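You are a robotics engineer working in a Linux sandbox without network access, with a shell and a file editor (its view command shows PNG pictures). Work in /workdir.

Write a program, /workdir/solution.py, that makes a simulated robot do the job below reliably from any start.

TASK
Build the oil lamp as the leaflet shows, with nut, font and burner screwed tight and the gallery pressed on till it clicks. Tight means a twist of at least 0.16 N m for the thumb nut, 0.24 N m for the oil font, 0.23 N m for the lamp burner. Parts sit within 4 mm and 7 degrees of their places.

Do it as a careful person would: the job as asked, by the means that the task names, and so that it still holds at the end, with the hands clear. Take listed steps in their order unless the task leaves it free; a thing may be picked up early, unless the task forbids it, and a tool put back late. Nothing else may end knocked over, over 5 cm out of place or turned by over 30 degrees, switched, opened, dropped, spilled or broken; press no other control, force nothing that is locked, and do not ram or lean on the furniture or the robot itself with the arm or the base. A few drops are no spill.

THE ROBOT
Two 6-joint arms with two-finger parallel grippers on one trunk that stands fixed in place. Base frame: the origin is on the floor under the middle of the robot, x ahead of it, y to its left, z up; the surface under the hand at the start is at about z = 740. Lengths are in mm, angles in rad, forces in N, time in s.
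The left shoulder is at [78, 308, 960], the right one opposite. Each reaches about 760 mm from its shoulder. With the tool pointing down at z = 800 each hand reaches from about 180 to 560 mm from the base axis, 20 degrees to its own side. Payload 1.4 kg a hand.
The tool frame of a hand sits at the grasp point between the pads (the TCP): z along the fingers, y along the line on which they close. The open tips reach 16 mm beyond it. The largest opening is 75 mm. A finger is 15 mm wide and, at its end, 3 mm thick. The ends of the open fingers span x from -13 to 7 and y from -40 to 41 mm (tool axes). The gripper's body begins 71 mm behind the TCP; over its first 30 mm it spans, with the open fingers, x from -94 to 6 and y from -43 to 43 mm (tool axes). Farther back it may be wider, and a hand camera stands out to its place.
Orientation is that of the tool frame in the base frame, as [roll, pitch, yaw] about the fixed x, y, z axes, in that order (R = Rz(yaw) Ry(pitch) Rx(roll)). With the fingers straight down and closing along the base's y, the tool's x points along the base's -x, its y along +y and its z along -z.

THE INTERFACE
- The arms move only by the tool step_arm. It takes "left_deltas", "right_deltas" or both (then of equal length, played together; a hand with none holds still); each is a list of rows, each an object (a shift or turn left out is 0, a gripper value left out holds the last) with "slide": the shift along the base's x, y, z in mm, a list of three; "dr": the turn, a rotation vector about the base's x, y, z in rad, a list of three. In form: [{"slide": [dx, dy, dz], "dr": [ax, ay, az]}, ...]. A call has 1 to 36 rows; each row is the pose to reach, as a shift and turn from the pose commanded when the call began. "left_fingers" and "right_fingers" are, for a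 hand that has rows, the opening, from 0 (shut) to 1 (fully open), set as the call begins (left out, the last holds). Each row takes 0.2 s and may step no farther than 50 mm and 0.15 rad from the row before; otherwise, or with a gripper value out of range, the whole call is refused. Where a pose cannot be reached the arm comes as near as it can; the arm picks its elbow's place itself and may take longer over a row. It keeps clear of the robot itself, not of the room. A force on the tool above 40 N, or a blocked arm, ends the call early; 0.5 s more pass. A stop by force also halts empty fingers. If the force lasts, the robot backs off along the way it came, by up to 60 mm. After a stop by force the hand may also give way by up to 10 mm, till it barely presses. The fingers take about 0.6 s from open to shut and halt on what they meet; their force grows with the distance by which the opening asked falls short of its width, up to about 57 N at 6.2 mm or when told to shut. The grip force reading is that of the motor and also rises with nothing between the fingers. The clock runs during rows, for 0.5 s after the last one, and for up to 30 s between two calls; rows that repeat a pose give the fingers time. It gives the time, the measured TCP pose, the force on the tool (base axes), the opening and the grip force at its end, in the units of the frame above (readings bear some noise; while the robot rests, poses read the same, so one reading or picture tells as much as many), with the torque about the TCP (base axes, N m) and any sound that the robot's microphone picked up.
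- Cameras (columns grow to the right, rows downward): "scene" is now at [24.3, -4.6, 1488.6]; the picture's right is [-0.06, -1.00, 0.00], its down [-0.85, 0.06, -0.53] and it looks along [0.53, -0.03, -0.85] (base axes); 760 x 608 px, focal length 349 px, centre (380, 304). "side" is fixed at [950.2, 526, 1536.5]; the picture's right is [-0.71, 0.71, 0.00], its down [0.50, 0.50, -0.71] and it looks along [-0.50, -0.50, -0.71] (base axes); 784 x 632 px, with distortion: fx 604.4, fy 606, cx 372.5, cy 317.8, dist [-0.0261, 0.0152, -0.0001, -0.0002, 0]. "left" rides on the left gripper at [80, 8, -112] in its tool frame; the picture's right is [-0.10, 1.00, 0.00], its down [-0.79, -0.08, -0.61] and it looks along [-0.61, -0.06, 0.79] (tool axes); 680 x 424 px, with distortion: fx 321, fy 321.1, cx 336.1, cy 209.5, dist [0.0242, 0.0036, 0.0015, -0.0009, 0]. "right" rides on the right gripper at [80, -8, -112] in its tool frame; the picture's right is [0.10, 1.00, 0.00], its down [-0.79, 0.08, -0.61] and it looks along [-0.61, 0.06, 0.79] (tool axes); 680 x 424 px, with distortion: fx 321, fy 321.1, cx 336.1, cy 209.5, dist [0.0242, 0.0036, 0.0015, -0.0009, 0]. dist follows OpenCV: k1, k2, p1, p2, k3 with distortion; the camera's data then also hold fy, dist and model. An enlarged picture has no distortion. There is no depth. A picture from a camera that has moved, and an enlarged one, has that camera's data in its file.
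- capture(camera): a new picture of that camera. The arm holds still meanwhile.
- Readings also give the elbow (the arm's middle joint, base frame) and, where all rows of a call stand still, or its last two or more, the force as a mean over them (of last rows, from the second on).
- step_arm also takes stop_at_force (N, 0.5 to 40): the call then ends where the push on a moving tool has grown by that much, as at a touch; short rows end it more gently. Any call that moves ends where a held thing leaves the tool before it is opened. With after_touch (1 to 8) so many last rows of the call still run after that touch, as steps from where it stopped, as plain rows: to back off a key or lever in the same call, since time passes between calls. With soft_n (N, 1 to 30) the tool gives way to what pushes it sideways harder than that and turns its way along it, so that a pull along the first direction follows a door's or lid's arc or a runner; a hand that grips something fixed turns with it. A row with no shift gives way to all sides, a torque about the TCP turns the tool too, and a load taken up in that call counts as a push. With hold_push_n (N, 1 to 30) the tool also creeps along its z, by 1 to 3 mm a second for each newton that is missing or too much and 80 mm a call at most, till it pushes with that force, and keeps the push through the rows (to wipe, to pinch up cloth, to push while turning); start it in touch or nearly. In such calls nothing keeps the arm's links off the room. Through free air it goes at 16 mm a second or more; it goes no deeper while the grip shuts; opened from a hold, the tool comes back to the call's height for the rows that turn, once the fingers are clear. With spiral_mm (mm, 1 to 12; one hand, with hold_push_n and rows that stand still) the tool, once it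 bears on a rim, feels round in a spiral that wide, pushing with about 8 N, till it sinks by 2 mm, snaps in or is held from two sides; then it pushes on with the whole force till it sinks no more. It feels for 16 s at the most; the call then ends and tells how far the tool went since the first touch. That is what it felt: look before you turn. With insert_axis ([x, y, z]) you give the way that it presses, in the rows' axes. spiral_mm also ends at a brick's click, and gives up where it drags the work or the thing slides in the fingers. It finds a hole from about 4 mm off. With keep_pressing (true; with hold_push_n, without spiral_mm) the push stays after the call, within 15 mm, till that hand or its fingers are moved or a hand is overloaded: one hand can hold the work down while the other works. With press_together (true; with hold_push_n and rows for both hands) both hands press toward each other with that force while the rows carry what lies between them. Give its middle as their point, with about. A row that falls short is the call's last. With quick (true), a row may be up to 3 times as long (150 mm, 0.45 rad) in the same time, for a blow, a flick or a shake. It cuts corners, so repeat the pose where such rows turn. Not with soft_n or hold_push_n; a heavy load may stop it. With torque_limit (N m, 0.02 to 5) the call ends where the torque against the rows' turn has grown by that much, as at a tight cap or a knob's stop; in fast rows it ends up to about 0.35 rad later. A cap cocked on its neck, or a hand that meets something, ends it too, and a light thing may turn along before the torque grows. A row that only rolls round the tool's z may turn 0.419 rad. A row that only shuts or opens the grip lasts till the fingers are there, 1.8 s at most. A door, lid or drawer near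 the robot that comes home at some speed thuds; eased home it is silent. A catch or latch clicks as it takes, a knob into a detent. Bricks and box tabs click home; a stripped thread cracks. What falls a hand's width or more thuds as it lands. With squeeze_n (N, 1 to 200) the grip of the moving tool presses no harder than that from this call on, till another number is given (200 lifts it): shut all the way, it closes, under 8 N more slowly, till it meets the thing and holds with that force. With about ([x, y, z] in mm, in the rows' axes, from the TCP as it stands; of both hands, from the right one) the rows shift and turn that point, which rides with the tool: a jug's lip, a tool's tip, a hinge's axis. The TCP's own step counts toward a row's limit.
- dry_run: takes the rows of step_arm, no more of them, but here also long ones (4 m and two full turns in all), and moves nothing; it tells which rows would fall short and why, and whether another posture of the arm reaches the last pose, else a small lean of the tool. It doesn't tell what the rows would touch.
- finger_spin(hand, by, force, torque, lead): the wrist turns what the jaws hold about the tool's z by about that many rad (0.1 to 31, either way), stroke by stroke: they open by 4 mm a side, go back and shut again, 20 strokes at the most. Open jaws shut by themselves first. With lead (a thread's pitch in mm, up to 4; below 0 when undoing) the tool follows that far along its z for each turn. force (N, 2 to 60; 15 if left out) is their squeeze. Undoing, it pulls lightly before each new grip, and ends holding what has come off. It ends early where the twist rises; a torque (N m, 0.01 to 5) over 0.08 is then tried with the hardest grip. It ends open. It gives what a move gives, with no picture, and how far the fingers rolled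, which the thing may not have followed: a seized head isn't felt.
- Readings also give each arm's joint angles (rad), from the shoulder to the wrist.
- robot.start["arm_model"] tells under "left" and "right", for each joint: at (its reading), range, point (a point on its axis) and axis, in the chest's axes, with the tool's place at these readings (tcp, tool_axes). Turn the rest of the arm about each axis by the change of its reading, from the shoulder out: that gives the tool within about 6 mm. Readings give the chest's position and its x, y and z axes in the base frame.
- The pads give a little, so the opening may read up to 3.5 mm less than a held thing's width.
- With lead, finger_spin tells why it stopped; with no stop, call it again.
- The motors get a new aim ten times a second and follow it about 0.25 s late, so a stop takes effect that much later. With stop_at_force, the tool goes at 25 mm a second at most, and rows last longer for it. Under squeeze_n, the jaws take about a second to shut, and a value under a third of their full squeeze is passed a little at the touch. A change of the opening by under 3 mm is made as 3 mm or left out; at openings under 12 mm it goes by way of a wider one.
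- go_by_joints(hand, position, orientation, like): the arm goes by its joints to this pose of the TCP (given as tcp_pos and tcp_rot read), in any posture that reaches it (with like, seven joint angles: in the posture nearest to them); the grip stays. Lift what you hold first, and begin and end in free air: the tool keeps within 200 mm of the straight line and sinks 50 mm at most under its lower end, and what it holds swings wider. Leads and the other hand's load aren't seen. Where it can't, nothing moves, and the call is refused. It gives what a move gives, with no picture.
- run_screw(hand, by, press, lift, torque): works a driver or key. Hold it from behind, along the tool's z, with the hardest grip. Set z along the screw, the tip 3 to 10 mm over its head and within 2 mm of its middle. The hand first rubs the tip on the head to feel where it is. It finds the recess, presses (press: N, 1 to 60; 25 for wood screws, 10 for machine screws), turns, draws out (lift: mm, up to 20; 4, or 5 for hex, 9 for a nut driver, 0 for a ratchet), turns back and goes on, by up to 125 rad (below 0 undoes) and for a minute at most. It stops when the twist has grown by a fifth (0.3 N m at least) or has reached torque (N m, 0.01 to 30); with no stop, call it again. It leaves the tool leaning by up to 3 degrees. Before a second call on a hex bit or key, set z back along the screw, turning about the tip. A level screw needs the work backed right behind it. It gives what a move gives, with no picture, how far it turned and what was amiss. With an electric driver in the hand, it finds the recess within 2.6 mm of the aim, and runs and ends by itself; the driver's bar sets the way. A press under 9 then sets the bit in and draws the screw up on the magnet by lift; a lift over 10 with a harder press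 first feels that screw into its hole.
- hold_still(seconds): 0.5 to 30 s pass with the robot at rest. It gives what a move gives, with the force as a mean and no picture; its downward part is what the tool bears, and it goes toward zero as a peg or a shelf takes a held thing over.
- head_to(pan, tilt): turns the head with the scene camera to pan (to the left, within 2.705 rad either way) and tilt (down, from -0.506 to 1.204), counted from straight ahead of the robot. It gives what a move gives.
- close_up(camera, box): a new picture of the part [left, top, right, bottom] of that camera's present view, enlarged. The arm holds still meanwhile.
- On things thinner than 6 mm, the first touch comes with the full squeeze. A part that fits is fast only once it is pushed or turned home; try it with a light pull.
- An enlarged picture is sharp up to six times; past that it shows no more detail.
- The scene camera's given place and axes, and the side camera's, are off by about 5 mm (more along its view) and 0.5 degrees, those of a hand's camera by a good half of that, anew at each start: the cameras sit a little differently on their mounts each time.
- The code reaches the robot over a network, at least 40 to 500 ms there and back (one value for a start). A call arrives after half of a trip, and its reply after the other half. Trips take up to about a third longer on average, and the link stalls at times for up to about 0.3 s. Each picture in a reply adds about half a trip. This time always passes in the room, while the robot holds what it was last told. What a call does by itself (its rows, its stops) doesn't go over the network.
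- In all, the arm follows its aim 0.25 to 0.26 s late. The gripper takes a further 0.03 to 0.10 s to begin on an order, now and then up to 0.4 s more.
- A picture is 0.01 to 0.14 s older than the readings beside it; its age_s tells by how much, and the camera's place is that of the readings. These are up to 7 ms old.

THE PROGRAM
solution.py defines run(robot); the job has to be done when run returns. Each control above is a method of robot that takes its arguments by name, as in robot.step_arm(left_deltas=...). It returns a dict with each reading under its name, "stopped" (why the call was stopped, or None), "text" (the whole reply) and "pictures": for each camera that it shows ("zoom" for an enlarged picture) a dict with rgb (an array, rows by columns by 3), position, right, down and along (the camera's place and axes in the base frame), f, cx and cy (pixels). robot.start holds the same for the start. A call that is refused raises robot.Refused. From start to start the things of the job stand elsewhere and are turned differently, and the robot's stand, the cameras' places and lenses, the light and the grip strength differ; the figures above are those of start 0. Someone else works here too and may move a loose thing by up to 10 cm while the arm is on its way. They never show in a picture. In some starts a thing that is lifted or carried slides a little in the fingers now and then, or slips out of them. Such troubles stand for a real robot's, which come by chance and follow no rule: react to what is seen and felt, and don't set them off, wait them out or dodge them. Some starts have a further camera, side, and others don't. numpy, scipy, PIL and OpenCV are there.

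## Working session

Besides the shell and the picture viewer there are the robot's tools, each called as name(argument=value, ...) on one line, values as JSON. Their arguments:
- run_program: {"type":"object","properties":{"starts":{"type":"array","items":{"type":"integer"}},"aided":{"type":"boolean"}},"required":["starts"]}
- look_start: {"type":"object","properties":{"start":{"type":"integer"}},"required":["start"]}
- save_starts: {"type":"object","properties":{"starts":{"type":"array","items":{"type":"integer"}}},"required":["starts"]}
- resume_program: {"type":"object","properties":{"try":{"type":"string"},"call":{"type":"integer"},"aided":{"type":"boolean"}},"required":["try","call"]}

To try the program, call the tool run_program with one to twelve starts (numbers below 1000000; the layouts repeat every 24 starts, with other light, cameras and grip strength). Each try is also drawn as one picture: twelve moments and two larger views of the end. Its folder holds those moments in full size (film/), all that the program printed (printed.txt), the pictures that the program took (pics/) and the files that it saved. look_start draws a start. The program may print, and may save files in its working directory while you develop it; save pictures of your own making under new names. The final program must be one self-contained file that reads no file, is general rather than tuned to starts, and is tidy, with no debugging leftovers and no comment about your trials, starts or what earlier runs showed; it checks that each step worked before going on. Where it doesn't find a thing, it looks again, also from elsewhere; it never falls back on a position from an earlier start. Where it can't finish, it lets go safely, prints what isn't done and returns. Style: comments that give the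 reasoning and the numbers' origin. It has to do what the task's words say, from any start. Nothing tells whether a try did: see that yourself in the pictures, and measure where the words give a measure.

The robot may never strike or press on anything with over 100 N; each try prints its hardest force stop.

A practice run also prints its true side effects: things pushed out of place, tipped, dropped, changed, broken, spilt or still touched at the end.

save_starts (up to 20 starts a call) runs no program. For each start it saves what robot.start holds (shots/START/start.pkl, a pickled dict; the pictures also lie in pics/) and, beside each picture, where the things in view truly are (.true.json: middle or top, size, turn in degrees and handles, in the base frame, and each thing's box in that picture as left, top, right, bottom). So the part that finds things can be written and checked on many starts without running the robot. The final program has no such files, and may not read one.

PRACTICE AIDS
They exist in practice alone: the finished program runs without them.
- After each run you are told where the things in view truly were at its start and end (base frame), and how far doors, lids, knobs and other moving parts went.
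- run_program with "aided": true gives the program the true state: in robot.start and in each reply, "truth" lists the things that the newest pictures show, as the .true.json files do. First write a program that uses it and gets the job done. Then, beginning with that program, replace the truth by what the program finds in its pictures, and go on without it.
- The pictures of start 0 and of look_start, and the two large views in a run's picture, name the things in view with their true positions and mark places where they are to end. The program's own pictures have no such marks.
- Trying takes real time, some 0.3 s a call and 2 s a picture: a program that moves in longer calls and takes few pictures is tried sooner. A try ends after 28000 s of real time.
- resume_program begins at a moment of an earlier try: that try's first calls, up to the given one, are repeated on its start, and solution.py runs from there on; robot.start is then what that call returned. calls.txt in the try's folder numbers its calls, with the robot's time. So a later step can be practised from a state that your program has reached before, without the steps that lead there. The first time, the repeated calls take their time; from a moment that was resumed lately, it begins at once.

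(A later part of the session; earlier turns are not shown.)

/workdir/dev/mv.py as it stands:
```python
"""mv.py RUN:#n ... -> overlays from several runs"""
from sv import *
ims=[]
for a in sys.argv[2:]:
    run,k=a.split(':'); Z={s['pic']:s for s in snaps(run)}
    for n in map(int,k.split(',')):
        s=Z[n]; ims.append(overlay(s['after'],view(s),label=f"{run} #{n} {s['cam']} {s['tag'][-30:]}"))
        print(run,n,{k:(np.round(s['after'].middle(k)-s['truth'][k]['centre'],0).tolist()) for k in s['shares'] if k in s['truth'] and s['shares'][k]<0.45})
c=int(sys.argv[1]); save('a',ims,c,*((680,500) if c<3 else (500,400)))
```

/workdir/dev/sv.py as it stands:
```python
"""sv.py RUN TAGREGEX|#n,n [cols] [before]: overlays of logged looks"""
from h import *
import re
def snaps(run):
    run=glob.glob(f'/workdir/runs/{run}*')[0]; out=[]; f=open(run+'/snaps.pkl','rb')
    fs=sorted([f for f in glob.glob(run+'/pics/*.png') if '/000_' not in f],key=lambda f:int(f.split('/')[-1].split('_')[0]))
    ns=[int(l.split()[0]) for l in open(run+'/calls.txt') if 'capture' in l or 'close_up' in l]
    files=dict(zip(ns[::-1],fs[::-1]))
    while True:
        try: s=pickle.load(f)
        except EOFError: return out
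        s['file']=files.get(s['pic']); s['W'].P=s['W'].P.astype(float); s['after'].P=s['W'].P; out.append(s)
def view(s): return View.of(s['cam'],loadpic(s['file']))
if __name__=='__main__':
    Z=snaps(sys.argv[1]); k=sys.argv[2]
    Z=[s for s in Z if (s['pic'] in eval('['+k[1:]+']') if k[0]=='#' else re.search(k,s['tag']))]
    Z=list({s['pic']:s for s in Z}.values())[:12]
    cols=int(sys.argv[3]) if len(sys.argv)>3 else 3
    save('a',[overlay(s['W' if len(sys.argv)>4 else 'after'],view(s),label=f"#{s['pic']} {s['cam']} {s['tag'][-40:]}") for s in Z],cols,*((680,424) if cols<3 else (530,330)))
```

```bash
cd /workdir && cat src/8_scout.py src/9_planner.py
```

```text
# ---------------------------------------------------------------------------- keeping track

class Scout:
    """Finds the things, and keeps checking that they are where they should be."""

    def __init__(self, rig):
        self.rig, self.world = rig, rig.world
        self.doubted = set()        # they seem gone, but are kept clear of till the next survey

    def begin(self):
        rig = self.rig
        for hand in SIDE:
            rig.take_over(hand)
            rig.sweep(hand, [PARKED], opening=75)
        rig.call('head_to', pan=0.0, tilt=1.0)
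        whole = rig.lens['scene'] = rig.picture('scene')
        rig.table = Table(whole)
        find(self.world, rig.table, [whole], ['leaflet'], least=0.3)
        find(self.world, rig.table, self.tiles(), self.lost())

    def lost(self):
        return [name for name in PARTS if name not in self.world.local and name != 'leaflet']

    def tiles(self):
        """The table top in eight enlarged pictures."""
        table = self.rig.table
        xy = grid([-0.5, 0.5], [-0.75, -0.25, 0.25, 0.75]) * table.half
        return [self.rig.picture('scene', point, 210) for point in apply(table.T, joined(xy, 20))]

    def close_look(self, camera, name):
        return self.rig.look(camera, self.world.middle(name), PARTS[name].reach + 40)

    def calibrate(self, hand):
        """Learns an arm's errors by viewing the known things from seven unlike postures. Till then
        the hand may be 40 mm from where it is read, so it stays high."""
        rig, world = self.rig, self.world
        points = np.array([world.middle(name) for name in world.local if name != 'leaflet'])
        space = rig.space(hand)
        postures = np.vstack([space.viewpoints(point, [300, 380], [0.7, 1.0, 1.3], 80)[0]
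                              for point in points[np.argsort(distance(hand, points))[:10:2]]])
        X = moved(np.linalg.inv(forward(hand, postures) @ world.mount[hand]), joined(points, 0))[..., :3]
        counts = (rig.lens[hand].inside(X, 30) & (X[..., 1] < 0) & (norm(X) < 550)).sum(1)
        postures = postures[np.argsort(-counts)[:max((counts >= 5).sum(), 40)]]
        novelty, good = np.full(len(postures), 9.0), 0
        for _ in range(14):
            posture = postures[novelty.argmax()]
            novelty = np.minimum(novelty, norm(postures - posture))
            rig.travel(hand, posture, margin=70)
            good += fitting(world.observe(rig.picture(hand), least=4)) >= 4
            if good == 7:
                return rig.park(hand)
        raise Trouble(f'the {hand} camera does not show the things')

    def check(self, camera, name=None, close=False):
        """Takes a picture to see that all is in its place. The thing that is wanted must show in
        it, or else in an enlarged one. At other things that seem gone, the head looks closely."""
        shares = self.close_look(camera, name) if close else self.rig.look(camera)
        if name and shares.get(name, 0) < SEEN:
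            self.world.jostle(name, 1.5)
            if self.close_look(camera, name).get(name, 0) < SEEN:
                self.doubted.add(name)
                raise Trouble(f'the {name} is not where it should be')
        for other in self.world.borne_by(None):
            if other not in ('leaflet', name) and shares.get(other, 1) < 0.3:
                self.world.stray(other, 2)
                if self.close_look('scene', other).get(other, 1) < 0.4:
                    self.doubted.add(other)
                    raise Trouble(f'the {other} is no longer where it was')

    def survey(self):
        """Checks all that is on the table, and looks for what is gone: with the head, then on
        the lamp, then with the hands from other sides."""
        rig, world = self.rig, self.world
        for hand in SIDE:
            rig.park(hand)
        tiles = self.tiles()
        loose = [name for name in world.borne_by(None) if name != 'leaflet']
        for name in loose:
            world.jostle(name, 2)
        results = [world.observe(tile) for tile in tiles]
        for name in loose:
            share = max([shares[name] for shares in results if name in shares], default=1)
            if share < SEEN or name in self.doubted:
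                if name == 'base':
                    self.find_lamp(tiles)
                else:
                    world.forget(name)
        self.doubted.clear()
        for name in find(world, rig.table, tiles, self.lost(), fallen=True):
            if PARTS[name].seat:
                self.examine(name, world.middle(name))
        for name in self.lost():
            self.hunt(name)

    def find_lamp(self, tiles):
        """Finds the base anew, and takes along what is on it."""
        world = self.world
        before, stack = world.pose('base'), {name: world.local[name] for name in world.borne_by('base')}
        for name in [*stack, 'base']:
            world.forget(name)
        now = world.pose('base') if find(world, self.rig.table, tiles, ['base'], least=0.35) else before
        quarters = round((yaw_of(before) - yaw_of(now)) / (np.pi / 2))
        world.put('base', now @ spin(quarters * np.pi / 2), turn=0.03, side=3)
        for name, T in stack.items():
            world.put(name, world.pose('base') @ T, 'base', turn=0.1, side=0.5, axial=1)

    def view_from(self, hand, point, distances, elevations, dislike=lambda sights: 0):
        """Brings a hand's camera to see a point past the known things, if it can. dislike weighs
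        the directions from the point to the camera."""
        rig, world = self.rig, self.world
        rig.park(OTHER[hand])
        postures, choices = rig.space(hand).viewpoints(point, distances, elevations, 30)
        if len(postures):
            eyes = (forward(hand, postures) @ world.mount[hand])[:, :3, 3] - point
            screens = [piece for name in world.local
                       for piece in placed(PARTS[name].pieces, shift(-point) @ world.pose(name))]
            cost = (0.1 * norm(postures - world.q[hand]) + 0.2 * np.abs(choices[:, 3])
                    - 2 * unhidden(eyes, screens) + dislike(unit(eyes)))
            rig.travel(hand, postures[np.argsort(cost)], 75)
        return len(postures) > 0

    def peer(self, point, radius, elevations, dislike=lambda sights: 0):
        """A Search in a close picture of a point, taken by the nearer hand."""
        rig = self.rig
        for hand in sorted(SIDE, key=lambda hand: distance(hand, point)):
            if self.view_from(hand, point, [260, 330, 400], elevations, dislike):
                rig.look(hand)
                return Search(self.world, rig.table, rig.picture(hand, point, radius))
        return Search(self.world, rig.table, rig.picture('scene', point, radius))

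    def examine(self, name, point):
        """Finds out how a part that may have fallen lies near a point, and tells if it is there.
        Many poses look alike from one side, so the likeliest are checked from another, some 37
        degrees off the part's axis: there it shows which end is which."""
        part = PARTS[name]
        self.world.forget(name)
        first = self.peer(point, part.reach + 50, [0.5, 0.7])
        guesses = first.guesses(name, point, 30)[:12]
        if not guesses:
            return False
        T = guesses[0][1]
        point, ray = apply(T, part.middle), unit(first.eye[:3, 3] - point)
        second = self.peer(point, part.reach + 50, [0.5, 0.75, 1.0, 1.25],
                           lambda sights: np.abs(np.abs(sights @ T[:3, 2]) - 0.8) + 4 * (sights @ ray - 0.6).clip(0))
        fits = [(before, *second.confirm(name, T, floor, ray)) for before, T, floor in guesses]
        _, quality, T = max(fits, key=lambda fit: fit[0] + fit[1])
        if quality > SEEN:
            second.enter(name, T)
            self.world.observe(second.view, [name])
        return quality > SEEN

    def hunt(self, name):
        """Looks for a thing that the head doesn't see lying on the table. It may have slid onto the
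        lamp, be caught on something near where it was last, or be hidden from the head."""
        rig, world, part = self.rig, self.world, PARTS[name]
        last, perches = world.last_seen.get(name), []
        if last is not None and part.seat and 'base' in world.local:
            point = world.on_axis((part.seat + world.lamp_top()) / 2)
            for hand in SIDE:
                if norm((last - point)[:2]) < 100 and self.view_from(hand, point, [330, 400], [0.3, 0.5]):
                    rig.look(hand)
                    if self.find_on_lamp(name, rig.picture(hand, point, 120)):
                        return
            perches = [*map(world.on_axis, np.arange(world.lamp_top(), 0, -100)),
                       *map(world.middle, world.borne_by(None))]
        for point in sorted(perches, key=lambda point: norm((point - last)[:2])):
            if norm((point - last)[:2]) < 150:
                for hand in SIDE:
                    rig.park(hand)
                guesses = Search(world, rig.table, rig.picture('scene', point, 120)).guesses(name, point, 75)
                if guesses and guesses[0][0] > SEEN and self.examine(name, apply(guesses[0][1], part.middle)):
                    return
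        points = joined(rig.table.points(250, 110), TABLE)
        for point in points[np.argsort(norm(points - (points.mean(0) if last is None else last)))]:
            for hand in SIDE:
                if self.view_from(hand, point, [330, 400], [0.9, 1.3], lambda sights: -2 * SIDE[hand] * sights[:, 1]):
                    view = rig.picture(hand)
                    world.observe(view)
                    if (find(world, rig.table, [view], [name], True, point, 220)
                            and (not part.seat or self.examine(name, world.middle(name)))):
                        return

    def find_on_lamp(self, name, view):
        """Looks for a part all along the lamp's axis."""
        world, part = self.world, PARTS[name]
        world.forget(name)
        lamp, eye = world.pose('base'), world.eye(view)
        screens = [piece for pieces in world.screens(view).values() for piece in pieces]
        coarse = view.coarse(part, norm(lamp[:3, 3] - eye[:3, 3]))
        fits = [best_shift(coarse, eye, part.body, lamp @ up(z), np.array([lamp[:3, 2], eye[:3, 0]]), [9, 9],
                           others=screens) for z in np.arange(part.seat, world.lamp_top() + 10, 15)]
        if self.try_out(name, 'base', fits, view):
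            return True
        world.forget(name)
        return False

    def try_out(self, name, parent, fits, view):
        """Starts from the best three of some (score, pose) in turn, till the part fits the view."""
        for _, T in sorted(fits, key=lambda fit: -fit[0])[:3]:
            self.world.put(name, T, parent, tilt=0.08, turn=0.1, side=2.5, axial=2.5)
            if self.world.observe(view, [name]).get(name, 0) > SEEN + 0.1:
                return True
        return False

    def check_hold(self, hand):
        """Sees how a part lies in the fingers now: it may have slid, or swung between the pads."""
        rig, world = self.rig, self.world
        name = rig.held(hand)
        part = PARTS[name]
        world.loosen(name, tilt=0.03, turn=0.03, side=1.5, axial=3)
        view = rig.picture(hand, world.middle(name), part.reach + 35)
        if world.observe(view).get(name, 0) > SEEN + 0.1:
            return
        before, tool, eye = world.pose(name), world.pose(hand), world.eye(view)
        pads, coarse = tool @ shift([0, 0, 8]), view.coarse(part, norm(world.middle(name) - eye[:3, 3]))
        fits = [best_shift(coarse, eye, part.pieces, pads @ pose(ry(swing)) @ inv(pads) @ before,
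                           tool[:3, [0, 2]].T, [30, 30], others=world.screens(view)[hand])
                for swing in np.arange(-0.8, 0.8, part.turn_step / 2)]
        if not self.try_out(name, hand, fits, view):
            world.put(name, before, hand, tilt=0.05, turn=0.05, side=2, axial=3)
            if world.observe(view).get(name, 0) < SEEN - 0.1:
                raise Trouble(f'the {name} is not to be seen in the fingers')


# ---------------------------------------------------------------------------- choosing how

SPINS = np.arange(32) * np.pi / 16
LIFT = 30       # mm over the table at which a part is taken up or brought down
OVER = 14       # mm over the lamp's top at which a part comes in

# A hold is the tool's pose in the part's frame. A Goal lists poses for the part, with their
# values, from which the tool must be able to rise so far.
Goal = namedtuple('Goal', 'poses values rise')
Plan = namedtuple('Plan', 'merit hand grip hold rise tools')


def despun(hold):
    """The parts are round, so a hold is as good from any side. This is the one from azimuth 0."""
    return spin(-azimuth_of(hold)) @ hold


def trim_gaps(part, holds, width):
    """From the shut fingers to a part's spokes or knob."""
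    if not part.trim:
        return np.full(holds.shape[:-2], 9.0)
    finger = FINGER_BALLS + [0, width / 2, 0, 0]
    return part_gaps(part, EYE, moved(holds, np.vstack([finger, finger * [1, -1, 1, 1]])), 9, part.trim)


class Planner:
    """Chooses hands, grips and places. It leaves out the other arm, which can make way."""

    def __init__(self, rig):
        self.rig, self.world = rig, rig.world
        self.lane = None        # from where the base stands to where it is to go
        self.failures, self.rng = 0, np.random.default_rng(0)

    def whim(self, shape):
        """Chance added to the merits, so that a way that has failed isn't taken again and again."""
        return self.rng.normal(0, min(self.failures, 3), shape)

    def loose(self):
        return [name for name in self.world.borne_by(None) if PARTS[name].seat]

    def picks(self, hand, name, skip):
        """For each grip of a part: the best hold at each lean, their merits, and the rise."""
        world, part = self.world, PARTS[name]
        T, space = world.pose(name), self.rig.space(hand, [OTHER[hand], *skip])
        upright = tilt_of(T) < 0.3
        # A fallen part may have its grip so low that only the fingers' very ends get there.
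        grips = part.grips[:1] if upright else part.grips + [Grip(part.grips[0].height, part.grips[0].width, 12.5)]
        tilts = np.arange(-28, 65, 6) * DEG if upright else np.arange(-180, 180, 6) * DEG
        for rank, grip in enumerate(grips):
            holds = grip.tool(EYE, np.arctan2(T[2, 1], T[2, 0]) + SPINS, tilts[:, None])
            tools = T @ holds
            rise = max(45, apply(T, part.skin[:, :3])[:, 2].max() - apply(T, [0, 0, grip.height])[2] + 35)
            if world.parent[name] == 'base':
                rise = max(rise, world.lamp_top(name) + OVER - world.local[name][2, 3])
            slope = np.abs(tools[..., 2, 1])
            usable = (slope < 0.25) & (tools[..., 2, 2] < -0.3) & (trim_gaps(part, holds, grip.width) > 3)
            merits = np.full(usable.shape, -np.inf)
            merits[usable] = space.merit(tools[usable], hand_balls(world, hand, grip.opening), (0, 12, rise / 2, rise))
            # At a lean of 26 degrees the wrist is midway in its range, on the table and the lamp.
            merits -= 20 * slope + 2 * bool(rank) + upright * 0.1 * np.abs(tilts[:, None] / DEG - 26)
            merits += self.whim(merits.shape)
            best = np.arange(len(tilts)), merits.argmax(1)
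            good = np.isfinite(merits[best])
            if good.any():
                yield grip, holds[best][good], merits[best][good], rise

    def put(self, hand, name, holds, merits, opening, goal, skip=()):
        """The best pair of a hold and a goal's pose: its merit, the hold's number, and the pose.
        Room is worth 6 at the most, so pairs of low value need not be tried."""
        space, balls = self.rig.space(hand, [OTHER[hand], name, *skip]), hand_balls(self.world, hand, opening)
        tools = goal.poses @ despun(holds)[:, None]
        values = merits[:, None] + goal.values + self.whim(len(goal.values))
        pairs = np.argwhere(tools[..., 2, 2] < -0.2)
        pairs = pairs[in_range(space.readings(tools[tuple(pairs.T)]))]
        pairs = pairs[np.argsort(-values[tuple(pairs.T)])]
        best = -np.inf, None, None
        for first in range(0, len(pairs), 200):
            chunk = tuple(pairs[first:first + 200].T)
            if values[chunk][0] + 6 < best[0]:
                break
            total = values[chunk] + space.merit(tools[chunk], balls, np.linspace(0, goal.rise, 4))
            k = total.argmax()
            if total[k] > best[0]:
                best = total[k], chunk[0][k], goal.poses[chunk[1][k]]
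        return best

    def plan(self, name, goal_for, skip=()):
        """The best way to take a part so that it can be put at its goal, or None."""
        plans = []
        for hand in SIDE:
            goal = goal_for(hand, name)
            for grip, holds, merits, rise in self.picks(hand, name, skip):
                merit, k, T = self.put(hand, name, holds, merits, grip.opening, goal, skip)
                if T is not None:
                    tools = [up(np.linspace(0, rise, 4)) @ self.world.pose(name) @ holds[k],
                             up(np.linspace(0, goal.rise, 4)) @ T @ despun(holds[k])]
                    plans.append(Plan(merit, hand, grip, holds[k], rise, np.vstack(tools)))
        return max(plans, key=lambda plan: plan.merit, default=None)

    def place_for(self, hand, goal_for):
        """Where to put a part as it truly lies in the fingers."""
        name = self.rig.held(hand)
        T = self.put(hand, name, inv(self.world.local[name])[None], np.zeros(1),
                     min(75, self.world.width[hand] + 16), goal_for(hand, name))[2]
        if T is None:
            raise Trouble(f'the {name} cannot be put down as it is held')
        return T

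    def blocker(self, name, goal_for):
        """The loose part that is most in the way of moving another, if any is."""
        others = [other for other in self.loose() if other != name]
        plan = self.plan(name, goal_for, others)
        if plan is None:
            return None
        balls = hand_balls(self.world, plan.hand, plan.grip.opening)

        def gap(other):
            space = self.rig.space(plan.hand, {OTHER[plan.hand], *PARTS} - {other})
            return space.clearance(space.readings(plan.tools), balls, 50, True).min()

        return min(others, key=gap, default=None)

    def on_lamp(self, hand, name):
        """Low on the rod there may be no room for the hand; from there the part can slide down."""
        part = PARTS[name]
        drops, spins = grid(np.arange(0, 81 if part.seat < 110 else 1, 8), SPINS).T
        return Goal(self.world.pose('base') @ up(part.rest + drops) @ spin(spins), -0.05 * drops,
                    self.world.lamp_top(name) + OVER - part.rest)

    def on_site(self, hand, name):
        return Goal(pose(rz(SPINS), [*self.lane[1], TABLE]), 0 * SPINS, LIFT)

    def on_table(self, hand, name):
        """A free spot. Best the part is set down upright; else so that it falls upright, or
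        onto its side with its foot away from the arm, from where the next grip gets it up."""
        part = PARTS[name]
        spots, values = self.free_spots(hand, name)
        tilts = np.arange(-174, 181, 6) * DEG
        rests = np.array([[part.resting_tilt(abs(wrap(tilt + d))) for d in (0, -0.1, 0.1)] for tilt in tilts])
        left = np.minimum(rests, np.pi - rests).max(1) if part.reversible else rests.max(1)
        k, j, azimuth = grid(range(len(spots)), range(len(tilts)), SPINS[::2]).T
        k, j = k.astype(int), j.astype(int)
        away = -np.sin(tilts[j]) * np.cos(azimuth - heading(hand, spots[k]))
        return Goal(part.lying(rz(azimuth) @ ry(tilts[j]), spots[k]),
                    values[k] - 30 * left[j] - 8 * np.abs(np.abs(tilts) - rests[:, 0])[j] + 3 * away, LIFT)

    def off_lane(self, xy, lane):
        """The distance from the way that the base's plate sweeps; its corners are 92 mm out."""
        start, end = lane
        share = ((xy - start) @ (end - start) / max(norm(end - start), 1) ** 2).clip(0, 1)
        return norm(xy - start - np.multiply.outer(share, end - start)) - PARTS['base'].radius

    def free_spots(self, hand, name):
        """A few spots with room for a part and the fingers, well within reach, with their values."""
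        world, part = self.world, PARTS[name]
        xy = self.rig.table.points(20, 40 + part.reach)
        room = np.min([part_gaps(PARTS[other], world.pose(other), joined(joined(xy, TABLE + 10), 0)[:, None], 130)
                       for other in world.local if other != name], 0)
        if self.lane is not None:
            room = np.minimum(room, self.off_lane(xy, self.lane) - 15)
        room -= part.radius if abs(world.pose(name)[2, 2]) > 0.95 else 1.3 * part.reach
        values = (0.15 * room.clip(None, 50) - 0.006 * norm(xy - world.middle(name)[:2])
                  - 0.04 * (np.abs(distance(hand, xy) - 410) - 60).clip(0) - 50 * (room < 10))
        chosen = []
        for k in np.argsort(-values):
            if len(chosen) < 5 and all(norm(xy[k] - xy[j]) > 60 for j in chosen):
                chosen.append(k)
        return xy[chosen], values[chosen] - values.max()

    def in_lane(self, lane):
        return [name for name in self.world.borne_by(None) if name not in ('base', 'leaflet')
                and self.off_lane(self.world.middle(name)[:2], lane) < PARTS[name].radius + 8]

    def choose_site(self):
        """Each arm must reach the finished lamp's top and have room to watch it. They do so best 410
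        to 450 mm from their shoulders, and hardly beyond 490. Each thing to be moved costs 1."""
        world = self.world
        start = world.pose('base')[:2, 3]

        def cost(xy):
            near, far = sorted(distance(hand, xy) for hand in SIDE)
            awkward = 0.04 * (max(far - 450, 0) + max(410 - near, 0)) + 0.2 * max(far - 490, 0)
            if norm(xy - start) < 1:
                return awkward
            if self.rig.table.margin(xy) < 100 or 'block' in self.in_lane((xy, xy)):
                return np.inf
            return awkward + 1.5 + len(self.in_lane((start, xy))) + 0.002 * norm(xy - start)

        site = min([start, *grid(np.arange(340.0, 481, 10), np.arange(-120.0, 121, 10))], key=cost)
        self.lane = np.array([start, site])

    def strokes(self, name):
        """The hand and the lean that can turn a part farthest at a go, and the azimuths of that arc."""
        world, grip = self.world, PARTS[name].grips[0]
        options = []
        for hand in SIDE:
            space, balls = self.rig.space(hand, [OTHER[hand], name]), hand_balls(world, hand, grip.opening)
            azimuths = heading(hand, world.middle(name)) + np.arange(2, -2, -0.1)
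            for tilt in np.arange(0, 50, 5) * DEG:
                tools = grip.tool(world.pose(name), azimuths, tilt)
                free = space.room(np.array([tools, up(25) @ tools]), balls) > 0
                ends = np.flatnonzero(np.diff(np.r_[0, free, 0])).reshape(-1, 2)
                options += [(0.1 * (last - first) - 2 * tilt + self.whim(()) / 5, hand, tilt, azimuths[first:last])
                            for first, last in ends]
        if not options:
            raise Trouble(f'no hand can turn the {name}')
        return max(options, key=lambda option: option[0])[1:]

    def watch_postures(self, hand, point, tool):
        """For the idle hand, to see a point from the side while the other goes down to a pose;
        the best first. Across the worker's line of sight it shows what the worker cannot tell."""
        space = self.rig.space(hand)
        space.make_way(self.world.reading_for(OTHER[hand], tool))
        postures, choices = space.viewpoints(point, [270, 320, 380, 440], [0.2, 0.35, 0.5], 30)
        azimuth, far, elevation, roll = choices.T
        cost = (np.abs(np.abs(wrap(azimuth - azimuth_of(tool))) - 1.3) + np.abs(far - 330) / 400 + elevation
                + 0.1 * np.abs(roll) + 0.1 * norm(postures - self.world.q[hand])
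                + (0.4 - SIDE[hand] * np.sin(azimuth)).clip(0))        # on its own side, it is out of the way
        return postures[np.argsort(cost + self.whim(len(cost)) / 10)]
```

```bash
cd /workdir && cat src/5_finder.py
```

```text
# ---------------------------------------------------------------------------- looking for things

def tints(view):
    """Log red / green, log blue / green and log brightness of each pixel."""
    L = np.log(cv2.GaussianBlur(view.rgb, (0, 0), 1).astype(np.float32) + 8)
    return np.dstack([L[..., 0] - L[..., 1], L[..., 2] - L[..., 1], L.mean(2)])


def colour_masks(tint):
    """From tints taken against the table's, which rids them of light and colour cast. The bounds
    enclose what the materials measured under many lights. Steel and glass show the table's blue."""
    red, blue, bright = np.moveaxis(tint, 2, 0)
    return {'blue': np.hypot(red, blue) < 0.14,
            'pale': (np.hypot(red - 0.21, blue + 0.2) < 0.17) & (bright > -0.7),
            'dark': (np.hypot(red - 0.12, blue + 0.1) < 0.22) & (bright < -0.3),
            'brass': (blue < -0.35) & (red > 0) & (red < -0.6 * blue),
            'copper': (blue < -0.15) & (red > np.maximum(0.35, -0.7 * blue)),
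            'green': (blue < -0.1) & (red < -0.03),
            'wood': (np.hypot(red - 0.38, blue + 0.5) < 0.17) & (bright > -0.4)}


class Table:
    """The rectangle of the blue table top, as the head sees it."""

    def __init__(self, view):
        xs, ys = np.arange(100, 1200, 5.0), np.arange(-900, 1000, 5.0)
        xy = grid(xs, ys)
        X = apply(inv(view.stated), joined(xy, TABLE))
        tint = view.sample(tints(view), X)
        ahead = (np.abs(xy - [500, 0]) < [150, 350]).all(1)
        tint -= np.median(tint[ahead], 0)
        # Halfway between the table's blue and grey, which lies 0.4 lower on this scale.
        blue = (view.inside(X) & (tint[:, 1] - tint[:, 0] > -0.2)).reshape(len(xs), -1).astype(np.uint8)
        labels = cv2.connectedComponents(cv2.morphologyEx(blue, cv2.MORPH_OPEN, np.ones((5, 5))))[1].ravel()
        top = xy[labels == np.bincount(labels[ahead & (labels > 0)]).argmax()]
        middle, sides, angle = cv2.minAreaRect(top.astype(np.float32))
        quarters = round(angle / 90)
        self.T = pose(rz((angle - 90 * quarters) * DEG), [*middle, TABLE])
        self.half = np.roll(sides, quarters) / 2

    def margin(self, xy):
        """How far points lie within the edges."""
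        return (self.half - np.abs((xy - self.T[:2, 3]) @ self.T[:2, :2])).min(-1)

    def points(self, step, margin=0.0):
        """A grid over the part of it that an arm can reach."""
        xy = grid(*[np.linspace(margin - h, h - margin, int(2 * (h - margin) / step) + 2) for h in self.half])
        xy = xy @ self.T[:2, :2].T + self.T[:2, 3]
        return xy[np.minimum(distance('left', xy), distance('right', xy)) < 800]


def best_shift(view, eye, pieces, T, axes, reaches, maps=None, others=()):
    """Slides a thing from T along two axes of the room, to where it lies best on edges."""
    outline = Outline(view, pieces, inv(eye) @ T, others, most=50)
    if len(outline) < FEWEST_POINTS:
        return 0, T
    step = 2.5 * outline.X[:, 2].mean() / view.f[0]         # the width of a ridge in the edge maps
    shifts = grid(*[np.linspace(-r, r, 2 * int(r / step) + 1) for r in reaches]) @ axes
    score = outline.scan(shifts @ eye[:3, :3], maps)
    return score.max(), shift(shifts[score.argmax()]) @ T


def distinct(candidates, count):
    """The best few of some (score, pose, ...) that differ in place or tilt, without their scores."""
    kept = []
    for score, T, *rest in sorted(candidates, key=lambda candidate: -candidate[0]):
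        if score < 0.12 or len(kept) == count:
            break
        if all(norm(T[:3, 3] - U[:3, 3]) > 10 or T[:3, 2] @ U[:3, 2] < 0.9 for U, *_ in kept):
            kept.append((T, *rest))
    return kept


def turns_at(part, tilt):
    """A part at a tilt, toward all sides."""
    return list(rz(np.arange(0, 2 * np.pi, part.turn_step / max(np.sin(tilt), 1e-3))) @ ry(tilt))


def turns_of(part, fallen):
    """The ways in which a part may be turned: upright, or also in each way that it can lie."""
    step = part.turn_step
    if part is PARTS['leaflet']:        # it faces the robot
        return list(rz(np.arange(-0.5, 0.5, step / 2)))
    turns = list(rz(np.arange(0, part.period, step))) if part.period and not part.trim else [rz(0)]
    if fallen and part.seat:
        for tilt in sorted({part.resting_tilt(k * DEG) for k in range(0, 91 if part.reversible else 181, 2)} - {0}):
            turns += turns_at(part, tilt)
    return turns


class Search:
    """Looks in one picture for things whose places are not known."""

    def __init__(self, world, table, view):
        self.world, self.table, self.view = world, table, view
        self.eye = world.eye(view)
        self.back = inv(self.eye)

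    @cached_property
    def colours(self):
        xy = self.table.points(15, 30)
        X = apply(self.back, joined(xy, TABLE))
        X = X[self.view.inside(X)]
        X = X[unhidden(X, self.screens())]
        tint = tints(self.view)
        return colour_masks(tint - (np.median(self.view.sample(tint, X), 0) if len(X) else 0))

    def screens(self):
        return [piece for pieces in self.world.screens(self.view).values() for piece in pieces]

    def unexplained(self):
        """The pixels that show no known thing. The base is left in, as things may lie on it."""
        mask = np.ones(self.view.size[::-1], np.uint8)
        for name in [name for name in self.world.local if name != 'base' and not PARTS[name].glass]:
            X = apply(self.back @ self.world.pose(name), PARTS[name].skin[:, :3])
            X = X[self.view.inside(X, -20)]
            for uv, depth in zip(np.round(self.view.project(X)).astype(int).tolist(), X[:, 2]):
                cv2.circle(mask, uv, round(0.7 * PARTS[name].spacing * self.view.f[0] / depth), 0, -1)
        return mask

    def painted(self, part):
        return np.any([self.colours[colour] for colour in part.colours], 0)

    def clues(self, part, depth, free):
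        """A coarse view, with its free pixels in a part's colours and the edges next to those."""
        view = self.view.coarse(part, depth)
        paint, free = [cv2.resize(mask, view.size.tolist(), interpolation=cv2.INTER_NEAREST)
                       for mask in (self.painted(part) * free, free)]
        return view, paint, view.edge_maps * (cv2.dilate(paint, np.ones((7, 7))) * free)

    def candidates(self, name, fallen, cells, size, free):
        """The likeliest poses of a part within some square cells of the table."""
        part = PARTS[name]
        view, paint, maps = self.clues(part, np.median(apply(self.back, joined(cells, TABLE))[:, 2]), free)
        floors = [(xy, TABLE) for xy in cells]
        if fallen and 'base' in self.world.local:
            plate = self.world.pose('base')[:2, 3]
            floors += [(xy, TABLE + 20) for xy in cells if norm(xy - plate) < 70 + size / 2]
        turns, found = turns_of(part, fallen), []
        for xy, floor in floors:
            span = np.array([-1, 1]) * (size / 2 + part.reach)
            box = grid(xy[0] + span, xy[1] + span, [floor, floor + part.height])
            uv = view.project(apply(self.back, box)).clip(0, view.size).astype(int)
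            (left, top), (right, bottom) = uv.min(0), uv.max(0)
            scale = view.f[0] / norm(self.eye[:3, 3] - [*xy, floor])
            if paint[top:bottom, left:right].sum() > 0.2 * (part.radius * scale) ** 2:
                found += [(*best_shift(view, self.eye, part.body, part.lying(R, xy, floor), EYE[:2, :3],
                                       [0.55 * size] * 2, maps), self, floor) for R in turns]
        return found

    def guesses(self, name, point, within):
        """The likeliest ways in which a fallen part lies near a point, as (quality, pose, floor).
        Without a floor it leans or hangs on something, and so may be turned anyhow."""
        part, ray, depth = PARTS[name], unit(point - self.eye[:3, 3]), apply(self.back, point)[2]
        everywhere = np.ones(self.view.size[::-1], np.uint8)
        view, _, maps = self.clues(part, depth, everywhere)
        step = part.turn_step * depth       # along the ray, this moves the ends as far as a step of turn
        places = point + np.outer(np.arange(-round(within / step), round(within / step) + 1) * step, ray)
        turns = [R for tilt in np.arange(0, 1.64 if part.reversible else 3.2, part.turn_step)
                 for R in turns_at(part, tilt)]
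        lodged = [(*best_shift(view, self.eye, part.body, pose(R, place - R @ part.middle), self.eye[:3, :2].T,
                               [within] * 2, maps), self, None) for R in turns for place in places]
        resting = self.candidates(name, True, point[None, :2], 2 * within, everywhere)
        fits = [(self.polish(name, T, floor), floor) for T, _, floor in distinct(resting, 8) + distinct(lodged, 25)]
        guesses = [(self.quality(name, T) + 0.05 * bool(floor), T, floor) for T, floor in fits]
        return sorted([guess for guess in guesses if guess[0] > 0.4], key=lambda guess: -guess[0])

    def confirm(self, name, T, floor, ray):
        """Fits a guess that was made along another ray, where its depth is unsure. Gives its
        quality here, and its pose."""
        part, seen = PARTS[name], apply(T, PARTS[name].middle) - self.eye[:3, 3]
        T = best_shift(self.view.coarse(part, norm(seen)), self.eye, part.body, T,
                       np.array([ray, unit(np.cross(ray, seen))]), [20, 5], others=self.screens())[1]
        T = self.polish(name, T, floor)
        return self.quality(name, T), T

    def enter(self, name, T):
        flat = abs(T[2, 2]) > 0.999
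        self.world.put(name, self.turn_trim(name, T), turn=0.1, tilt=0 if flat else 0.1)
        self.world.stray(name, 15, 0.2 if flat else 2)

    def polish(self, name, T, floor=None):
        """Fits a part, which may lie on a floor, to the edges near it."""
        part, screens = PARTS[name], self.screens()
        free = slice(2 if floor and abs(T[2, 2]) > 0.999 else 0, 5 if floor else 6)
        coarse = self.view.coarse(part, (self.back @ T)[2, 3])
        for view, tolerance in [(coarse, 2.5), (coarse, 1.5)] + [(self.view, t) for t in TOLERANCES[1:]]:
            outline = Outline(view, part.body, self.back @ T, screens)
            if len(outline) < FEWEST_POINTS:
                break
            _, information, pull = outline.match(tolerance)
            centre = apply(T, part.mass_centre)
            B = np.linalg.solve(twists(T[:3, 3], self.eye[:3, :3]), twists(centre))[:, free]
            damping = np.diag(np.repeat([100, 0.04], 3)[free])      # 0.1 rad and 5 mm a step
            x = np.zeros(6)
            x[free] = np.linalg.solve(B.T @ information @ B + damping, B.T @ pull)
            R, centre = rot(x[:3]) @ T[:3, :3], centre + x[3:]
            T = part.lying(R, centre[:2], floor) if floor else pose(R, centre - R @ part.mass_centre)
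        return T

    def turn_trim(self, name, T):
        """Turns a part about its axis till its spokes or its knob lie on edges."""
        part = PARTS[name]

        def fit(angle):
            seen = self.back @ T @ spin(angle)
            outline = Outline(self.view, part.trim, seen, placed(part.body, seen))
            return outline.scan(np.zeros((1, 3)))[0] * min(len(outline), 25) if len(outline) else 0

        return T @ spin(max(np.arange(0, part.period, 3 * DEG), key=fit)) if part.trim else T

    def quality(self, name, T):
        """From 0 to 1: the share of the outline that lies on edges, cut down if little of the
        part shows or if it has the wrong colour."""
        part, screens, seen = PARTS[name], self.screens(), self.back @ T
        outline = Outline(self.view, part.body, seen, screens)
        X, normal = apply(seen, part.skin[:, :3]), part.skin[:, 3:] @ seen[:3, :3].T
        X = (X + 0.2 * normal)[(unit(X) * normal).sum(1) < -0.3]
        X = X[unhidden(X, placed(part.pieces, seen))]
        shown = self.view.inside(X) & unhidden(X, screens)
        if len(outline) < FEWEST_POINTS or not shown.any():
            return 0
        painted = self.view.sample(self.painted(part), X[shown]).mean()
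        return outline.match(1.3)[0] * min(1, painted / 0.7) * min(1, shown.mean() / 0.6)


def find(world, table, views, names, fallen=False, near=None, within=0, least=0.55):
    """Looks for things on the table, all over it or within so many mm of a point, and enters those
    that it finds in the world. Gives their qualities."""
    searches = [Search(world, table, view) for view in views]
    # Within a cell this size, a thing is seen from nearly the same side.
    size = 0.13 * (searches[0].eye[2, 3] - TABLE)
    cells = table.points(size, size / 2)
    if near is not None:
        cells = cells[norm(cells - near[:2]) < within + size]
    X = joined(cells, TABLE + 20)
    off_centre = np.array([np.abs(s.view.project(apply(s.back, X)) / s.view.size - 0.5).max(1) for s in searches])
    shares = [cells[(off_centre.argmin(0) == k) & (off_centre[k] < 0.5)] for k in range(len(searches))]
    found = {}
    # A small or faint outline can fit a detail of a large thing, so those have the first claim.
    # The last round tries many more places for what is still missing.
    large = [name for name in names if PARTS[name].reach > 20 and not PARTS[name].glass]
    for wanted, tries in ((large, 4), (names, 4), (names, 15)):
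        masks, shortlist = [search.unexplained() for search in searches], []
        for name in [name for name in wanted if name not in found]:
            rough = [candidate for search, share, mask in zip(searches, shares, masks) if len(share)
                     for candidate in search.candidates(name, fallen, share, size, mask)]
            for T, search, floor in distinct(rough, tries * (3 if fallen else 1)):
                T = search.polish(name, T, floor)
                shortlist.append((search.quality(name, T), name, T, search))
        shortlist.sort(key=lambda entry: -entry[0] * PARTS[entry[1]].reach ** 0.3)
        for quality, name, T, search in shortlist:
            if name not in found and quality > least and search.quality(name, T) > least:
                found[name] = quality, search
                search.enter(name, T)
    for search in searches:
        world.observe(search.view, [name for name in found if found[name][1] is search])
    return {name: quality for name, (quality, _) in found.items()}
```

```bash
cd /workdir/dev && python mv.py 3 030_start1008:346,351,547 030_start1015:362,381,382 030_start1013:245,246,1416; cat wrap.py
```

```text
030_start1008 346 {}
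030_start1008 351 {}
030_start1008 547 {}
030_start1015 362 {}
030_start1015 381 {'stem': [-4.0, 2.0, -89.0], 'brass ring': [599.0, 1102.0, 912.0]}
030_start1015 382 {}
030_start1013 245 {}
030_start1013 246 {}
030_start1013 1416 {'wick': [4.0, -657.0, 11.0]}
"""dev wrapper round lamp.py: logs, snapshots, checkpoints"""
import os; os.environ['OPENBLAS_NUM_THREADS']='1'
import sys,pickle,copy,traceback,time,importlib.util,shutil
shutil.copy('/workdir/lamp.py','lamp_used.py')
spec=importlib.util.spec_from_file_location('lamp','lamp_used.py'); lamp=importlib.util.module_from_spec(spec); sys.modules['lamp']=lamp; spec.loader.exec_module(lamp)
from lamp import *
np.set_printoptions(precision=1,suppress=True,linewidth=200); cv2.setNumThreads(1)
NAME={'lamp base':'base','foot dome':'dome','black ring':'black ring','lamp stem':'stem','brass ring':'brass ring','glass bead':'bead','brass cup':'cup','shade holder':'holder','round wick':'wick','flame spreader':'spreader','glass chimney':'chimney','lamp shade':'shade','shade crown':'crown','thumb nut':'nut','oil font':'font','lamp burner':'burner'}
class S: calls=0; pics=0; truth={}; t=0; job=None; stop=None; hook=None; cpu=0
LOG=open('log.txt','w'); SNAP=open('snaps.pkl','wb')
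def log(*a): print(f'{S.calls:4d} {S.t:5.0f}',*a,file=LOG,flush=True)
def where(skip=2):
    return '/'.join(f.name for f in traceback.extract_stack()[:-skip] if 'lamp_used' in f.filename and f.name not in('attempt','build','run','<listcomp>','<lambda>'))
class Spy:
    def __init__(s,robot): s.r=robot; s.start=robot.start; s.Refused=robot.Refused
    def __getattr__(s,k):
        def f(**kw):
            S.calls+=1; r=getattr(s.r,k)(**kw); S.t=r.get('time_s',S.t); S.pics+=len(r.get('pictures') or {})
            for t in r.get('truth',[]): S.truth[NAME.get(t['name'],t['name'])]=t
            if k=='step_arm':
                h='left' if 'left_deltas' in kw else 'right'; extra=[l for l in r['text'].split('\n') if l and not l.startswith(('left_','right_','time','chest','head','left joints','right joints','truth'))]
                log('  mv',h[0],len(kw[h+'_deltas']),where(),'F',np.array(r[h+'_force']),'Mz',r[h+'_ft_torque'][2],'w',r[h+'_grip_width'],r[h+'_grasp_force'],*extra)
            return r
        return f
def terr(W,n):
    t=S.truth.get(n)
    if t is None or n not in W.local: return ''
    return f"err {W.middle(n)-t['centre']} tilt {tilt_of(W.pose(n))/DEG:.1f}/{t['tilt']}"
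def light(W):
    c=copy.copy(W); c.P=W.P.astype(np.float32)
    for k in('error','local','parent','q','width','play'): setattr(c,k,copy.deepcopy(getattr(W,k)))
    return c
def patch(cls,name):
    def deco(f):
        old=getattr(cls,name); setattr(cls,name,lambda *a,**k:f(old,*a,**k))
    return deco
@patch(Rig,'picture')
def _(old,s,*a,**k):
    v=old(s,*a,**k); v.number=S.calls; return v
@patch(World,'observe')
def _(old,W,view,names=None,least=1):
    b=light(W); r=old(W,view,names,least); w=where(); a=light(W); a.P=None
    pickle.dump(dict(n=S.calls,pic=view.number,cam=view.camera,tag=w,W=b,after=a,names=names,shares=r,truth=dict(S.truth)),SNAP); SNAP.flush()
    d={n:W.middle(n)-b.middle(n) for n in r}
    log(f'LOOK#{view.number}',view.camera,w,' '.join(f'{n[:5]}:{x:.2f}' for n,x in r.items()),'| max move',max([(round(float(norm(x)),1),n) for n,x in d.items()],default=''),*[f'| {n} {np.round(W.on_lamp(n)[:3,3],1)} {W.on_lamp(n)[:2,2]/DEG}' for n in r if W.parent[n] in SIDE and n!='base' and norm(W.on_lamp(n)[:2,3])<30])
    return r
@patch(Job,'pick')
def _(old,J,n,plan):
    H=despun(plan.hold); log('PICK',n,plan.hand,f'tilt {np.arctan2(H[0,2],-H[2,2])/DEG:.0f} merit {plan.merit:.1f} rise {plan.rise:.0f}',J.world.pose(n)[:3,3],terr(J.world,n)); old(J,n,plan)
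    log('HELD',n,(J.world.local[n]@plan.hold)[:3,3],rotvec((J.world.local[n]@plan.hold)[:3,:3])/DEG,terr(J.world,n))
@patch(Rig,'settle')
def _(old,R,h,T,point,within,tries=6):
    c=S.calls; old(R,h,T,point,within,tries); log('  settled',S.calls-c,apply(T,point)-apply(R.world.pose(h),point),'bias',R.bias[h]*1e3)
@patch(Job,'turn')
def _(old,J,h,n,*a):
    a0=azimuth_of(J.world.pose(h)); k=len(J.felt); r=old(J,h,n,*a); t=S.truth.get(n,{}); b=S.truth.get('base',{})
    log('TURN',n,r,np.round(np.array(J.felt[k:])*100).astype(int),f'med {np.median(J.felt[:30]):.2f}',f'{(a0-azimuth_of(J.world.pose(h))+.5)%(2*np.pi)-.5:.2f} z {J.world.local[n][2,3]:.1f} yaw {yaw_of(J.world.pose(n))/DEG:.0f} true',t.get('foot_top_z'),t.get('yaw'),'base',b.get('centre'),b.get('yaw'),b.get('tilt')); return r
@patch(Job,'inspect')
def _(old,J,h,n):
    old(J,h,n); T=J.world.on_lamp(n); log('SITS',n,T[:3,3]-[0,0,PARTS[n].seat],T[:2,2]/DEG,terr(J.world,n),'base',terr(J.world,'base'))
@patch(Job,'attempt')
def _(old,J,step,*a):
    r=old(J,step,*a); tag=a[0] if a else step.__name__; log('==== DONE' if r else '==== FAILED',tag,f'cpu {time.process_time():.0f}')
    robot,J.rig.robot=J.rig.robot,None; rep=J.rig.reply; J.rig.reply={k:v for k,v in rep.items() if k!='pictures'}
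    lens=J.rig.lens; J.rig.lens={c:View(v.camera,v.stated,v.f,v.c,v.rgb[...,:0]) for c,v in lens.items()}
    pickle.dump((J,S.calls),open(f'cp_{tag}.pkl','wb')); J.rig.robot=robot
    if tag==S.stop: raise SystemExit
    return r
import fcntl,gc,resource
START=int(os.getcwd().split('start')[-1].split('_')[0]) if 'start' in os.getcwd() else 0
RNG=np.random.default_rng(START); DROPS={}
if START>=1008: DROPS={n:int(RNG.integers(2)) for k,n in enumerate(ORDER) if RNG.random()<(0.25 if k<6 else 0.45)}
log('DROPS',DROPS)
@patch(Rig,'follow')
def _(old,R,h,path,*a,**k):
    n=R.held(h); w=where()
    if n in DROPS and 'put_on' in w and 'travel' in w:
        if DROPS[n] and 'bring_near' in w: return old(R,h,path,*a,**k)
        del DROPS[n]; j=int(RNG.uniform(0.1,1)*(len(path)-1))+1; old(R,h,path[:j]); T=R.world.on_lamp(n)[:3,3]
        old(R,h,(list(path[j:j+2])+[path[min(j+1,len(path)-1)]]*2),opening=R.world.width[h]+20); R.world.forget(n); R.call('hold_still',seconds=1)
        raise Trouble(f'FORCED drop of {n} at {T}')
    return old(R,h,path,*a,**k)
_find=lamp.find
def find_(world,table,views,names,*a,**k):
    f=None
    if len(views)>2 and names:
        f=open(f'/tmp/slot{START%3}','w'); fcntl.flock(f,fcntl.LOCK_EX)
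    try: r=_find(world,table,views,names,*a,**k)
    finally:
        if f:
            for v in views: v.smaller={}; v.__dict__.pop('edge_maps',None); v.__dict__.pop('gradient',None)
            f.close()
    if names and len(names)<10: log('FIND',where(),names,{n:(round(float(q),2),terr(world,n)) for n,q in r.items()})
    return r
lamp.find=find_
@patch(Search,'guesses')
def _(old,s,n,point,within):
    t=time.process_time(); r=old(s,n,point,within); log(f'GUESS#{s.view.number}',n,where(),point,f'cpu {time.process_time()-t:.0f}',[(round(float(q),2),int(tilt_of(T)/DEG),f) for q,T,f in r[:6]],'true',S.truth.get(n,{}).get('centre'),S.truth.get(n,{}).get('tilt')); 
    W=light(s.world); pickle.dump(dict(n=S.calls,pic=s.view.number,cam=s.view.camera,tag=where()+'/guess',W=W,after=W,names=[n],shares={},truth=dict(S.truth),point=point),SNAP); return r
@patch(Search,'confirm')
def _(old,s,n,T,floor,ray):
    r=old(s,n,T,floor,ray); log(f'  confirm#{s.view.number} {r[0]:.2f} tilt {tilt_of(T)/DEG:.0f}>{tilt_of(r[1])/DEG:.0f}',floor,apply(r[1],PARTS[n].middle)); return r
@patch(Scout,'examine')
def _(old,s,n,point):
    r=old(s,n,point); log('EXAMINED',n,r,terr(s.world,n),S.truth.get(n,{}).get('centre')); return r
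def say(*a):
    if a[0].startswith('Trouble'):
        w='/'.join(f.name for f in traceback.extract_tb(sys.exc_info()[2])[1:] if 'lamp_used' in f.filename); print(S.calls,*a,'@',w); log('!!!!',*a,'@',w)
    elif not a[0].endswith('is on.'): print(*a)
lamp.print=say
def go(robot,stop=None,resume=None):
    S.stop=stop
    try:
        if resume is None: return lamp.run(Spy(robot))
        J,S.calls=pickle.load(open(resume,'rb')); J.rig.robot=Spy(robot); J.rig.note(robot.start); tag=resume.split('cp_')[1][:-4]
        for h in SIDE: J.rig.take_over(h)
        if tag=='prepare': J.attempt(J.site_base)
        for n in ORDER[ORDER.index(tag)+1 if tag in ORDER else 0:]:
            if not J.attempt(J.add,n): break
            J.done.append(n)
        J.attempt(J.finish)
    except SystemExit: pass
    finally: print('calls',S.calls,'t',S.t,'MB',resource.getrusage(0).ru_maxrss//1000)
```

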